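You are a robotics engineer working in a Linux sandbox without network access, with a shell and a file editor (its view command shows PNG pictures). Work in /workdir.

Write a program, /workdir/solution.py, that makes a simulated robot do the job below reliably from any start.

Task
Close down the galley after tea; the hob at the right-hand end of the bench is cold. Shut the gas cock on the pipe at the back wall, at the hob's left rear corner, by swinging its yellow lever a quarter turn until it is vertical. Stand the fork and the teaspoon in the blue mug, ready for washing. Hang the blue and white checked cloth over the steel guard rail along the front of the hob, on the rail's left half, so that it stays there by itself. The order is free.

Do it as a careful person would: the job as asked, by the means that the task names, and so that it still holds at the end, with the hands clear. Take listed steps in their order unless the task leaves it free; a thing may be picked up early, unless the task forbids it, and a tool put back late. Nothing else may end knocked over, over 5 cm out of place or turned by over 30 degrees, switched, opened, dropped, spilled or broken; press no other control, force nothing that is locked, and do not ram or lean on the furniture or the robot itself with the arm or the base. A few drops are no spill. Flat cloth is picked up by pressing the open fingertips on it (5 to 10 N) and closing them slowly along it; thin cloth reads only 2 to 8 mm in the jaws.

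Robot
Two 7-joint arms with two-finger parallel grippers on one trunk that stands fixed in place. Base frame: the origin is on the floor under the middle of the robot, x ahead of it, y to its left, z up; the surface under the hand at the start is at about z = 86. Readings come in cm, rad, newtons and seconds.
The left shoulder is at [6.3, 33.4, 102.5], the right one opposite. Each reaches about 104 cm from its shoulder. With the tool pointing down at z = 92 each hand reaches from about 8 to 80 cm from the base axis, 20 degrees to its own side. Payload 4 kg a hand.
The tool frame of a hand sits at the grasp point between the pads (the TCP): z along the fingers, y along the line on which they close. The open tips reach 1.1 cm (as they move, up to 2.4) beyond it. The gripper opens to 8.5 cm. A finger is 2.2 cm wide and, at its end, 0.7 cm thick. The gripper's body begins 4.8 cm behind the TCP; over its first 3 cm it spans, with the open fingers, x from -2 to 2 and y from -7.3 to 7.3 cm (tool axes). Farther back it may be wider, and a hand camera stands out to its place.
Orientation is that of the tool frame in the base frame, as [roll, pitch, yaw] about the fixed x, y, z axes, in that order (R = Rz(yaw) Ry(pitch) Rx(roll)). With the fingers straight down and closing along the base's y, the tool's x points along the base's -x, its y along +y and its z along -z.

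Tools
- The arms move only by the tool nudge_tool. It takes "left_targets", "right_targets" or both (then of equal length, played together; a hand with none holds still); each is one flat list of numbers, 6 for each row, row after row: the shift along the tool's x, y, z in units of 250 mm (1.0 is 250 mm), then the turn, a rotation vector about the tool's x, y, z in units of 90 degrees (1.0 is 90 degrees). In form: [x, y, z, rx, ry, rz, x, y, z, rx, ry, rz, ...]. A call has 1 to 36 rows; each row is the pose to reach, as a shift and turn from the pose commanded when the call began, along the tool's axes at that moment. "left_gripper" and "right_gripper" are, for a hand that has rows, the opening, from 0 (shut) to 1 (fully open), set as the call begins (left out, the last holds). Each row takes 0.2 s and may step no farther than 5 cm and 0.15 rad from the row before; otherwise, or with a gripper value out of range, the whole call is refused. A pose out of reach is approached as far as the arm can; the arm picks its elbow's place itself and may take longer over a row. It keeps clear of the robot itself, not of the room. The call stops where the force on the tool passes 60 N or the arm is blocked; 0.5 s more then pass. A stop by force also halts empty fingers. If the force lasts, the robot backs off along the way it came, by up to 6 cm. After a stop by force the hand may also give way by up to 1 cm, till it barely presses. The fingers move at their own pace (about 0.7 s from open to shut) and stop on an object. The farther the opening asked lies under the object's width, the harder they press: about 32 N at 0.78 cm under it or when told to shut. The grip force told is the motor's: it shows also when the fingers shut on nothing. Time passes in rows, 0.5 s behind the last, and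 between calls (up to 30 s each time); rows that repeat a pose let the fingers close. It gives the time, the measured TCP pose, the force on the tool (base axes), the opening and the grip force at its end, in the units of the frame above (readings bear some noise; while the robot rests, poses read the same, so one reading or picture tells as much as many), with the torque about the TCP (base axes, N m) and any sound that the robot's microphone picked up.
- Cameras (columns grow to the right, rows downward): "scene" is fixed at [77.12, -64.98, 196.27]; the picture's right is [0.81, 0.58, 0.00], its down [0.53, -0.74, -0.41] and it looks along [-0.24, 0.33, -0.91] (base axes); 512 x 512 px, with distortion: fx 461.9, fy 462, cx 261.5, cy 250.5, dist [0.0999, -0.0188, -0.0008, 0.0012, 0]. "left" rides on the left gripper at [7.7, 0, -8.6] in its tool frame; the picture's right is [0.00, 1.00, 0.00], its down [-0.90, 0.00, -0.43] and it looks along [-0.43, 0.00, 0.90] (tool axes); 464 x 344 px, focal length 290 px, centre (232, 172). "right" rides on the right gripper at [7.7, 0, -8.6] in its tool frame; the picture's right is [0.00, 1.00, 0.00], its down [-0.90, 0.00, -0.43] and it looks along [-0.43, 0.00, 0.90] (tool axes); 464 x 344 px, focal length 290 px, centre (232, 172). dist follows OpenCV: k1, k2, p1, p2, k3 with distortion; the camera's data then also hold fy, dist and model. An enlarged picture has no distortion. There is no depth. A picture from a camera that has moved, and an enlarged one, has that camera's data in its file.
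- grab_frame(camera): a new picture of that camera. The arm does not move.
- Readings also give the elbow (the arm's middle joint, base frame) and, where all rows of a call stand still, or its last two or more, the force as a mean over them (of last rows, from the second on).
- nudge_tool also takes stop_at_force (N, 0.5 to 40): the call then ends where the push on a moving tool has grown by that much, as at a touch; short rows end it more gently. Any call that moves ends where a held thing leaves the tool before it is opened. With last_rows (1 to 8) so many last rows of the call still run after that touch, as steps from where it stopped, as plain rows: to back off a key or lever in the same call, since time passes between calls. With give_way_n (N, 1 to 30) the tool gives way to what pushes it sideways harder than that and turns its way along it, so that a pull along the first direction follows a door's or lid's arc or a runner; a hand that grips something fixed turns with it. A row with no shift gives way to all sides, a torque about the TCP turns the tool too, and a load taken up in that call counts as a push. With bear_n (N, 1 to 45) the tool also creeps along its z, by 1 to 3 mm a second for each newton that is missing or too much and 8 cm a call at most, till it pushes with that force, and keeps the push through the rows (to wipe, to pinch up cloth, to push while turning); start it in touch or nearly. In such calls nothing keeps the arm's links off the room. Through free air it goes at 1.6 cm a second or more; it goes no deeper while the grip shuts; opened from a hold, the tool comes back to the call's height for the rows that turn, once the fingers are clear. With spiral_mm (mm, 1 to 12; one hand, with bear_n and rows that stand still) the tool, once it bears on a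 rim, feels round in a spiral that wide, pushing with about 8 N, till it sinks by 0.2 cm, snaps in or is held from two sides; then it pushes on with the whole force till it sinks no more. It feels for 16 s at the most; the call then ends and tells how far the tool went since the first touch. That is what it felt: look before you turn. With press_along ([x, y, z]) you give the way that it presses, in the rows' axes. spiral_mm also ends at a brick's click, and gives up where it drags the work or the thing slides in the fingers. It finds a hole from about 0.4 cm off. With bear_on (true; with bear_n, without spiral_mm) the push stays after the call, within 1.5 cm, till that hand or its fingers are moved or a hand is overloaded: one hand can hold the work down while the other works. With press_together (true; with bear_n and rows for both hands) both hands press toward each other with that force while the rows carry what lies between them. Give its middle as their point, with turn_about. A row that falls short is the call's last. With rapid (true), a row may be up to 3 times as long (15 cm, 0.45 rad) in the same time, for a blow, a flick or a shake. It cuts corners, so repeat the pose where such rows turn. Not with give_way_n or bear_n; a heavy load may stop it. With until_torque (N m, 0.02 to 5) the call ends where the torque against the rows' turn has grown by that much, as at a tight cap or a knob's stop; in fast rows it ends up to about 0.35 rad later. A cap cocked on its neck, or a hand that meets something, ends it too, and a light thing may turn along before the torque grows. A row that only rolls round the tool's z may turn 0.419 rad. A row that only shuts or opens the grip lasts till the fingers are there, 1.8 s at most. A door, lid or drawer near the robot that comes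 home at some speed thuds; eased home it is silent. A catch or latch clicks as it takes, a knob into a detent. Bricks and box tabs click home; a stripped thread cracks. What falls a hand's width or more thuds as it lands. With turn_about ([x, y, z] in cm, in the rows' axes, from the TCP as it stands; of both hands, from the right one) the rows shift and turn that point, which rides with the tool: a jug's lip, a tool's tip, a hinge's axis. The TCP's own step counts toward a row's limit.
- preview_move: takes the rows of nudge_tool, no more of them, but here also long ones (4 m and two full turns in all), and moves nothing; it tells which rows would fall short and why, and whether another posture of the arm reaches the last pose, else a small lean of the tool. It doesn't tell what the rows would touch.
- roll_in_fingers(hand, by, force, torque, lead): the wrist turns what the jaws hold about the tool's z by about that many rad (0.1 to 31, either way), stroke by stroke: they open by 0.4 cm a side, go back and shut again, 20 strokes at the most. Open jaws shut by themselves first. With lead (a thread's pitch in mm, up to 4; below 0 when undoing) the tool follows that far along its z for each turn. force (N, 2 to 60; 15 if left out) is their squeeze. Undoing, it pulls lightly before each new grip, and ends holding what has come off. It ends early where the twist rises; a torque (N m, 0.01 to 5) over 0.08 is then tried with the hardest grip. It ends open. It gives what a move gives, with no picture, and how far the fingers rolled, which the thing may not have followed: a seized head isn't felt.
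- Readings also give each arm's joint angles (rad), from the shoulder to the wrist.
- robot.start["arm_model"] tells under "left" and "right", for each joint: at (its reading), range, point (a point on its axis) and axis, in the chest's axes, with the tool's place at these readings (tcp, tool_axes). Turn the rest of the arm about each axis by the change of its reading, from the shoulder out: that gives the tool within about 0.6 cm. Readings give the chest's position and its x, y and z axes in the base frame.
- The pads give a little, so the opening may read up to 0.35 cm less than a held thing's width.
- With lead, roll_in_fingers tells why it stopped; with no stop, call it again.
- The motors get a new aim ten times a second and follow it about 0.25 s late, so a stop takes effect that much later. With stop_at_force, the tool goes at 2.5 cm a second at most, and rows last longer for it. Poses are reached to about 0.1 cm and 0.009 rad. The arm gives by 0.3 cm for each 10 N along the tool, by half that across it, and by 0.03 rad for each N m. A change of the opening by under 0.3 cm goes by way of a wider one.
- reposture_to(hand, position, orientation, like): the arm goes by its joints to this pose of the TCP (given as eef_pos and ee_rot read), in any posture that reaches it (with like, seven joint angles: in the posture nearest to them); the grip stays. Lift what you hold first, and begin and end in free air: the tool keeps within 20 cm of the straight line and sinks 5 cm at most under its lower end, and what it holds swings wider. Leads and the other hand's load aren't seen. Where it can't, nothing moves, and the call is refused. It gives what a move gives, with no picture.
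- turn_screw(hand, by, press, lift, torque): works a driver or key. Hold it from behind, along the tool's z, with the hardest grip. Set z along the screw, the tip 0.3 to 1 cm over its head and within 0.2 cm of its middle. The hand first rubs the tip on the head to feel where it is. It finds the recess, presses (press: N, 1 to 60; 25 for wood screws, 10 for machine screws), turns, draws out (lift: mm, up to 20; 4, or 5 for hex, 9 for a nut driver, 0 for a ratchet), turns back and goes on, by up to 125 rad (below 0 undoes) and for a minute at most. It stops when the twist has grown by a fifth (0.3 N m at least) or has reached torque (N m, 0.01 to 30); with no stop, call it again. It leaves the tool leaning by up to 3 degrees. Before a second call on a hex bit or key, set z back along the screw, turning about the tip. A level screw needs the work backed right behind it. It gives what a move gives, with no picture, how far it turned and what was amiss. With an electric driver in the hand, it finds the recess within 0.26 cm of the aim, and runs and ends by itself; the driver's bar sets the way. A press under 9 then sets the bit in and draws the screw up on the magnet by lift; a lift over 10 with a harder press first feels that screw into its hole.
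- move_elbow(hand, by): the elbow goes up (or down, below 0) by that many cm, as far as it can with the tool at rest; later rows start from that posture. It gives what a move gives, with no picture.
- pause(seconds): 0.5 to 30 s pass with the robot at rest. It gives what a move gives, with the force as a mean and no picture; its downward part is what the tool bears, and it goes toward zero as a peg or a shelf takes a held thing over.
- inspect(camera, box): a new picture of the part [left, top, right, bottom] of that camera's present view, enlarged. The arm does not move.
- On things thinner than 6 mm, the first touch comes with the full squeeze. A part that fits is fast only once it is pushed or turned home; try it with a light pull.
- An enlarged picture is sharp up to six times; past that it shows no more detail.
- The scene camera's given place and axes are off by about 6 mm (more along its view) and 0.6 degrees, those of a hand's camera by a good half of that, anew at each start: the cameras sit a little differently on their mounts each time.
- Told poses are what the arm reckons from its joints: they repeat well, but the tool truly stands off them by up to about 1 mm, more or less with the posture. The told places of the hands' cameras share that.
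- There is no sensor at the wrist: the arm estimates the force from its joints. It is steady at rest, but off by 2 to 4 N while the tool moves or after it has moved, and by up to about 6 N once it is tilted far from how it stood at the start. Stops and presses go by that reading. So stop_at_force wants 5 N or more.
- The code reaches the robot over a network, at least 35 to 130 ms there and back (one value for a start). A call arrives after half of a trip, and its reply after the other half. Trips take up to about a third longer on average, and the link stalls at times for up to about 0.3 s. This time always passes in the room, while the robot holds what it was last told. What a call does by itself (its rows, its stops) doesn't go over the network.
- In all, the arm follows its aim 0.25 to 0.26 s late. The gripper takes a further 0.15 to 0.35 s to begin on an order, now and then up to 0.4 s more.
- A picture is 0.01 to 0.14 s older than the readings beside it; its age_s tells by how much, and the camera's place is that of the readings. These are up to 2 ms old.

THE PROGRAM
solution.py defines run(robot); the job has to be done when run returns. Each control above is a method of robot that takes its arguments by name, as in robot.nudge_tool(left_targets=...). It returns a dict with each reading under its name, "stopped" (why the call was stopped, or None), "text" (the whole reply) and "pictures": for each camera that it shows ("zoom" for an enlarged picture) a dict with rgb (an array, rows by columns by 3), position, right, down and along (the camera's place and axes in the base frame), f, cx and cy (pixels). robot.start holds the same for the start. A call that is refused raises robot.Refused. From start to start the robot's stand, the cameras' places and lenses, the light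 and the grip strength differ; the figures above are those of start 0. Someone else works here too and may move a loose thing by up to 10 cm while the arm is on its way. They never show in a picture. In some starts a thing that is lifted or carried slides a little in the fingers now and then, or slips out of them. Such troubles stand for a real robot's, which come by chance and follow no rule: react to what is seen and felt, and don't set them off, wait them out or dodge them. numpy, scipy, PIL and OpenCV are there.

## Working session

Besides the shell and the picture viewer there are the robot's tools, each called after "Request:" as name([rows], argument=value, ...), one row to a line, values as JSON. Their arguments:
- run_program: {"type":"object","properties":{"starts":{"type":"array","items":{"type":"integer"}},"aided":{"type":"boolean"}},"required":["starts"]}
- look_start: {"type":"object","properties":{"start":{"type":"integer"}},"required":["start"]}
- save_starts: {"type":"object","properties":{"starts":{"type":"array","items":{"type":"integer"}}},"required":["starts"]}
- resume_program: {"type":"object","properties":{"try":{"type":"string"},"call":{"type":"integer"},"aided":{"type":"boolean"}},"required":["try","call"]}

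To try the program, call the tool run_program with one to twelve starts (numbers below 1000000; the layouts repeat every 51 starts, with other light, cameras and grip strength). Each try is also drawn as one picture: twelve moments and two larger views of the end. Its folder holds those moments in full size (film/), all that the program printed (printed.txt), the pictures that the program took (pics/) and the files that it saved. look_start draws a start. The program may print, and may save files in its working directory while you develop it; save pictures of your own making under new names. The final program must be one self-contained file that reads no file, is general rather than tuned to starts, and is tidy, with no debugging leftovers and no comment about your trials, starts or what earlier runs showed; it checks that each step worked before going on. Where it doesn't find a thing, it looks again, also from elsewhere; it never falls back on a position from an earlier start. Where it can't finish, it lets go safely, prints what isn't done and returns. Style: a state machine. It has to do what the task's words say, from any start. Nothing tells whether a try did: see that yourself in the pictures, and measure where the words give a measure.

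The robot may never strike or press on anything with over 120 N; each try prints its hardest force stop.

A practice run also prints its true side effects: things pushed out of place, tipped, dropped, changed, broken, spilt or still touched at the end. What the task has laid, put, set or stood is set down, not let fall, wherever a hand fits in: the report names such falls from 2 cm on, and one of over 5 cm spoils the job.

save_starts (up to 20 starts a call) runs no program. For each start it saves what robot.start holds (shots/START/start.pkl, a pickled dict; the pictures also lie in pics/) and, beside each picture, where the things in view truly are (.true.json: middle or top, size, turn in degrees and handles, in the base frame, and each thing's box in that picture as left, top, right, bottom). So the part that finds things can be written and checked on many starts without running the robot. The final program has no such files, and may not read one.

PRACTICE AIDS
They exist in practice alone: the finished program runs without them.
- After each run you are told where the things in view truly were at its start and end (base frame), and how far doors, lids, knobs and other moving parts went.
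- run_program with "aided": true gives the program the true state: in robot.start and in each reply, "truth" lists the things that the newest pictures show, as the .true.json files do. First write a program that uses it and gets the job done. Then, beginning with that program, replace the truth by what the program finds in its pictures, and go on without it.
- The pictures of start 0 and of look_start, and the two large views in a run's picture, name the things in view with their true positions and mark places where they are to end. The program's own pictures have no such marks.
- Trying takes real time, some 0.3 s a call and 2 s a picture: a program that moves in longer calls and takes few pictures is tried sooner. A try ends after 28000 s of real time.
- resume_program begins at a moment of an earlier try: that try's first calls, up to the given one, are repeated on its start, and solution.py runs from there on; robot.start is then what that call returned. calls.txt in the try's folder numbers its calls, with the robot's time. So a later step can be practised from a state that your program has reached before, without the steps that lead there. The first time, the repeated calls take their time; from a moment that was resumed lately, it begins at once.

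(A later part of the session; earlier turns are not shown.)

View /workdir/dev/s1.png

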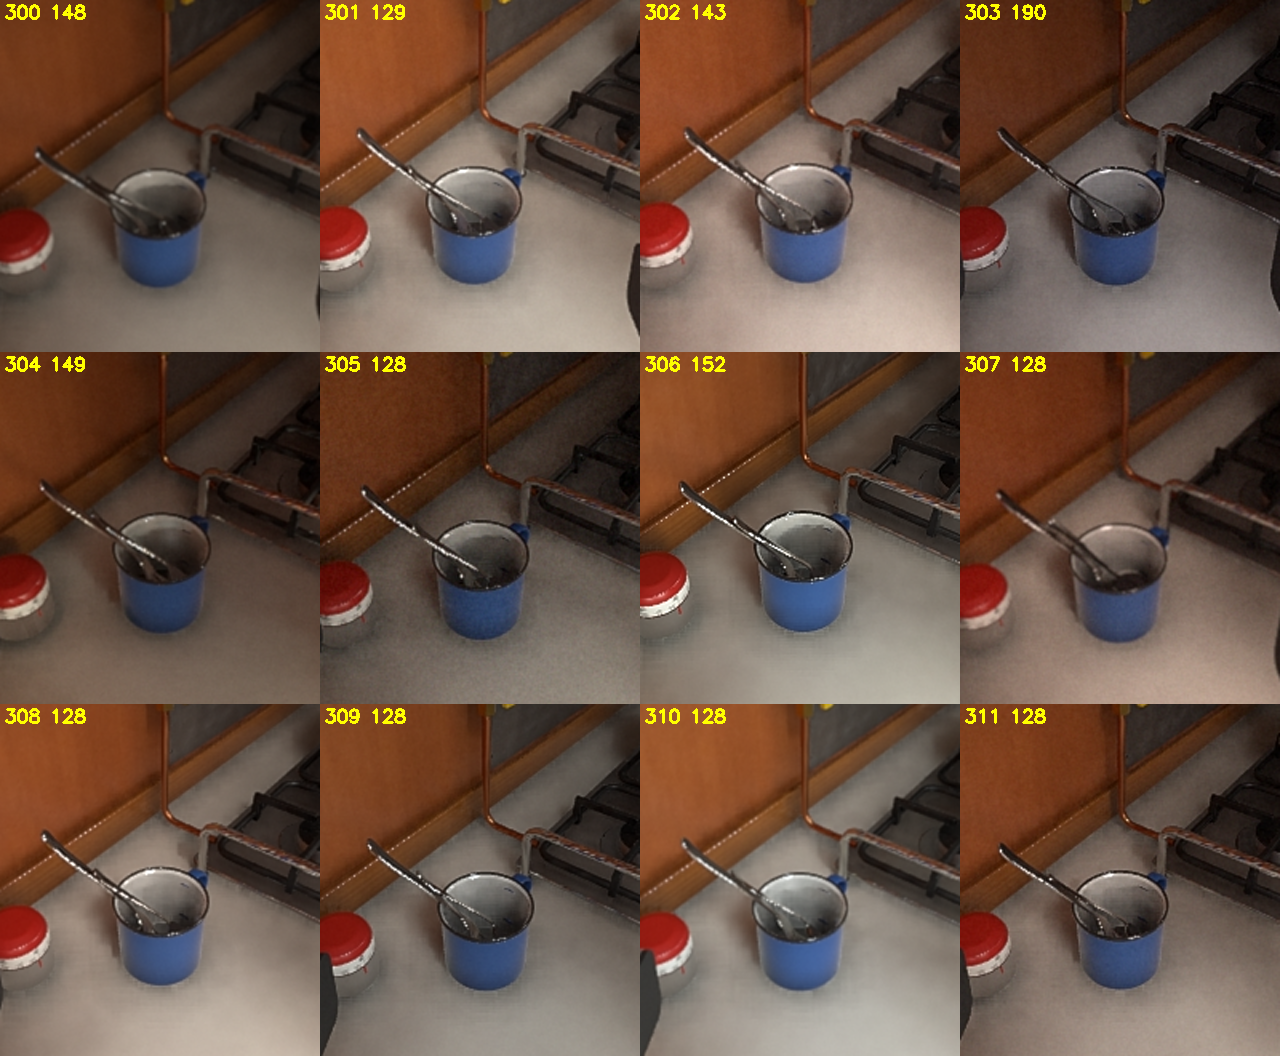

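View /workdir/dev/s2.png

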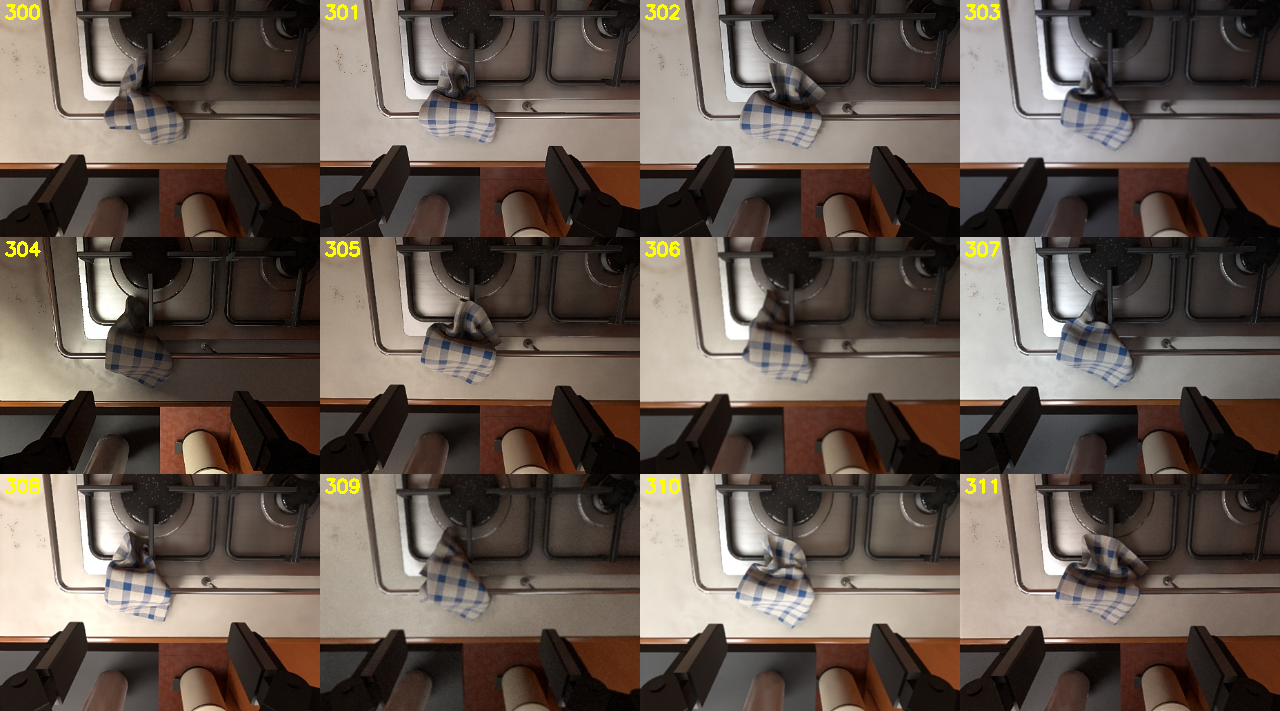

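```bash
cd /workdir; python3 - <<'E'
import cv2, numpy as np
t=[]
for n in ('132','134','137','143'):
    im=cv2.imread(f'runs/040_start302/pics/{n}_left.png')[120:260,140:280]
    c=cv2.resize(im,None,fx=4,fy=4,interpolation=cv2.INTER_CUBIC); cv2.putText(c,n,(4,20),0,0.7,(0,255,255),2); t.append(c)
cv2.imwrite('dev/s1.png',np.vstack([np.hstack(t[:2]),np.hstack(t[2:])]))
E
cut -c1-70 runs/040_start302/calls.txt | sed -n 38,100p | awk '{printf "%s | ", $0} NR%2==0{print ""}' | tr -s ' '; ls runs/040_start302/pics/*.png | xargs -n1 basename | tr '\n' ' '
```

```text
38 94.4 s grab_frame | 39 97.6 s nudge_tool | 
40 99.8 s nudge_tool | 41 104.1 s reposture_to | 
42 104.3 s grab_frame | 43 111.2 s reposture_to | 
44 111.3 s grab_frame | 45 113.9 s nudge_tool | 
46 116.0 s nudge_tool | 47 119.4 s nudge_tool | 
48 119.5 s grab_frame | 49 121.0 s nudge_tool | 
50 122.7 s nudge_tool | 51 123.5 s nudge_tool | 
52 125.7 s nudge_tool | 53 131.2 s reposture_to | 
54 131.3 s grab_frame | 55 138.2 s reposture_to | 
56 138.3 s grab_frame | 57 140.6 s nudge_tool | 
58 142.0 s nudge_tool | 59 145.4 s nudge_tool | 
60 145.6 s grab_frame | 61 146.5 s nudge_tool | 
62 149.5 s nudge_tool | 63 149.6 s grab_frame | 
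64 151.7 s nudge_tool | 65 153.2 s nudge_tool | 
66 154.8 s nudge_tool | 67 157.6 s nudge_tool | 
68 158.4 s nudge_tool | 69 160.3 s nudge_tool | 
70 160.4 s grab_frame | 71 162.9 s nudge_tool | 
72 163.1 s grab_frame | 73 164.9 s nudge_tool | 
74 165.1 s grab_frame | 75 167.7 s nudge_tool | 
76 169.6 s nudge_tool | 77 171.4 s nudge_tool | 
78 172.4 s nudge_tool | 79 174.7 s nudge_tool | 
80 174.9 s grab_frame | 81 176.7 s nudge_tool | 
82 179.2 s nudge_tool | 83 181.0 s nudge_tool | 
84 181.1 s grab_frame | 85 183.6 s nudge_tool | 
86 185.1 s nudge_tool | 87 186.7 s nudge_tool | 
88 186.8 s grab_frame | 89 196.1 s reposture_to | 
90 196.3 s grab_frame | 91 198.8 s nudge_tool | 
92 199.0 s grab_frame | 93 200.9 s nudge_tool | 
94 202.6 s nudge_tool | 95 206.0 s nudge_tool | 
96 206.1 s grab_frame | 97 207.0 s nudge_tool | 
98 209.6 s nudge_tool | 99 209.7 s grab_frame | 
100 211.7 s nudge_tool | 000_left.png 000_right.png 000_scene.png 005_right.png 007_right.png 009_right.png 012_right.png 014_right.png 017_right.png 019_right.png 023_right.png 025_right.png 036_right.png 038_right.png 045_left.png 047_left.png 049_left.png 055_right.png 058_right.png 063_right.png 070_right.png 073_right.png 077_right.png 081_right.png 089_left.png 091_left.png 094_left.png 101_left.png 105_right.png 110_right.png 113_right.png 115_right.png 119_right.png 123_right.png 132_left.png 134_left.png 137_left.png 143_left.png 148_right.png 152_right.png 154_right.png 159_right.png 171_left.png 181_right.png 183_right.png 
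```

View /workdir/dev/s1.png

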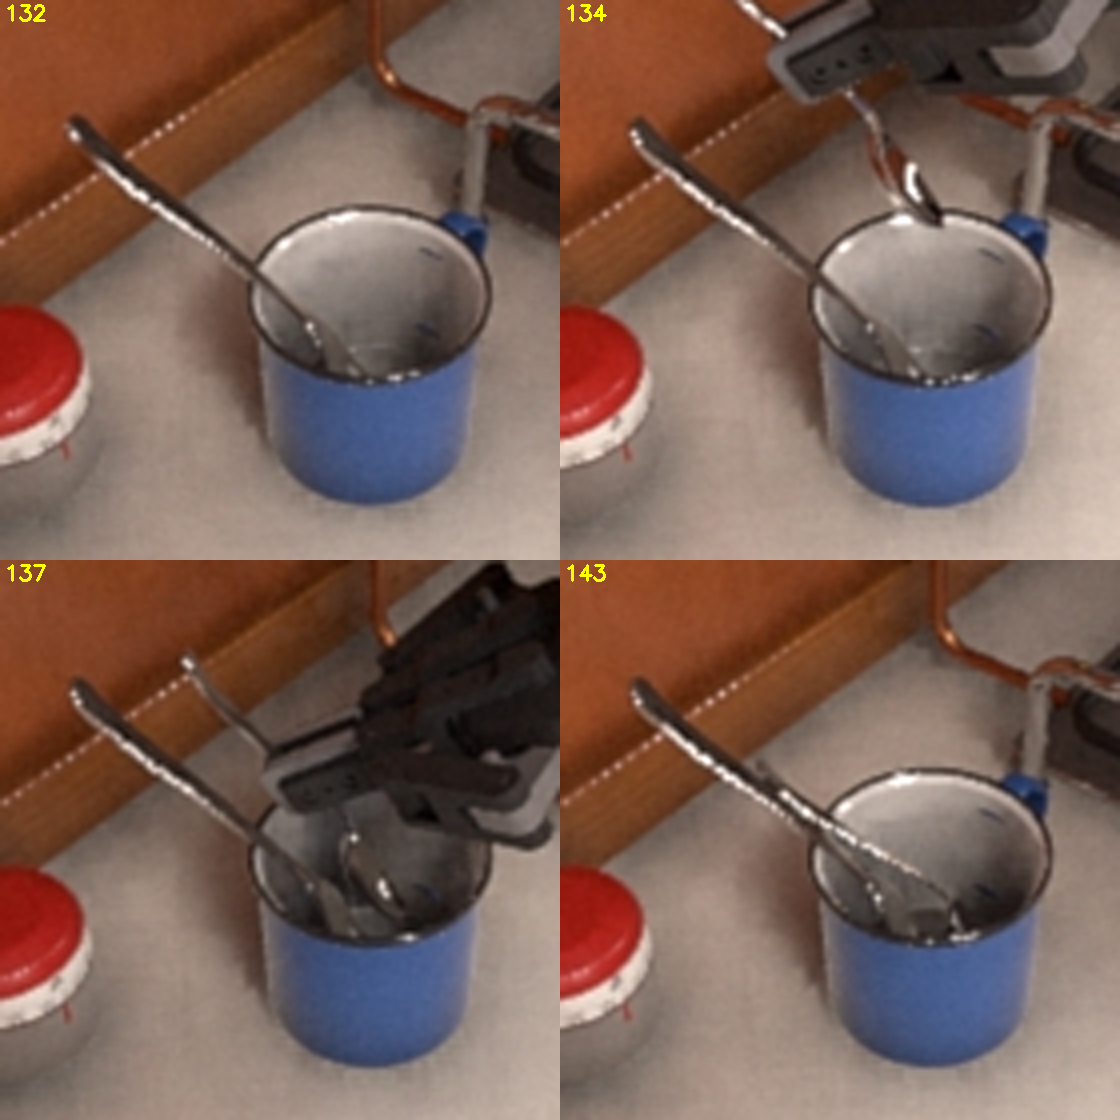

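```bash
cd /workdir; python3 - <<'E'
import cv2, numpy as np
t=[]
for n in ('055','058','063','070','073','077'):
    c=cv2.imread(f'runs/040_start302/pics/{n}_right.png'); cv2.putText(c,n,(4,20),0,0.7,(0,255,255),2); t.append(c)
cv2.imwrite('dev/s2.png',np.vstack([np.hstack(t[:3]),np.hstack(t[3:])]))
E
cmp solution.py runs/040_start311/solution.py && echo same; ls /workdir
```

```text
same
dev
pics
runs
shots
solution.py
start0
```

View /workdir/dev/s2.png

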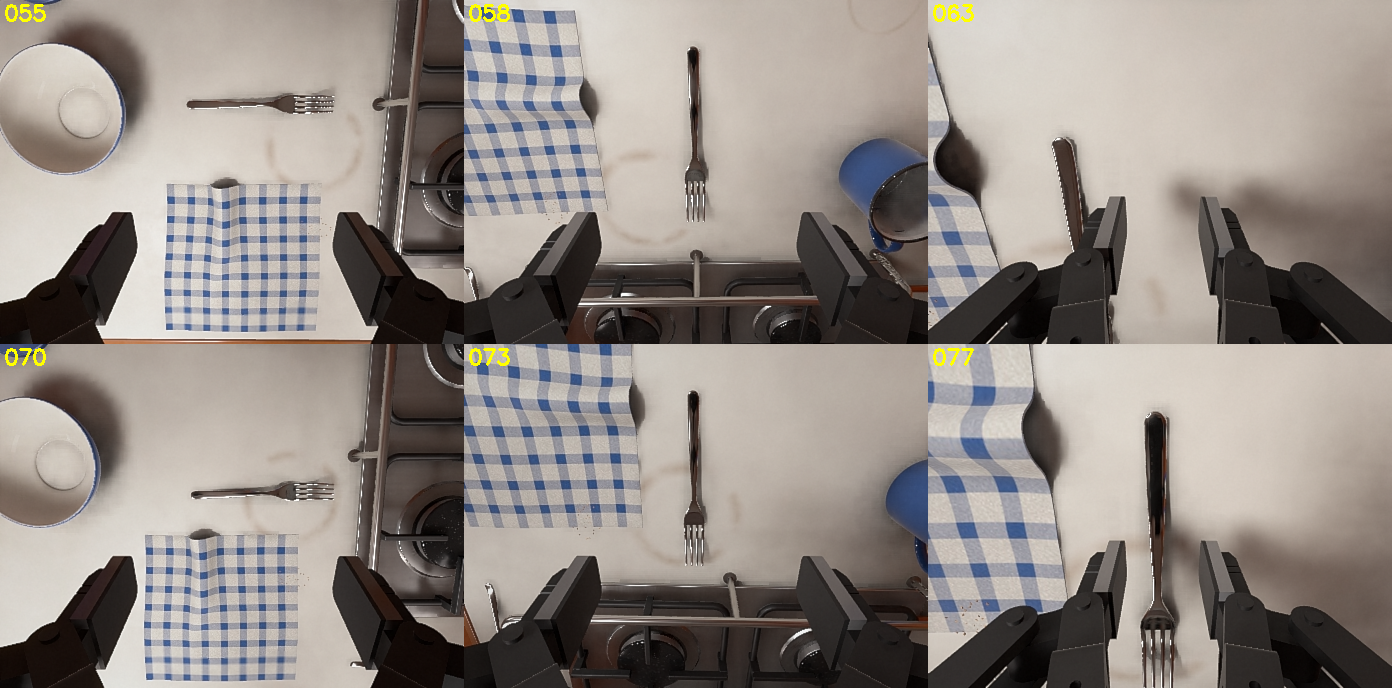

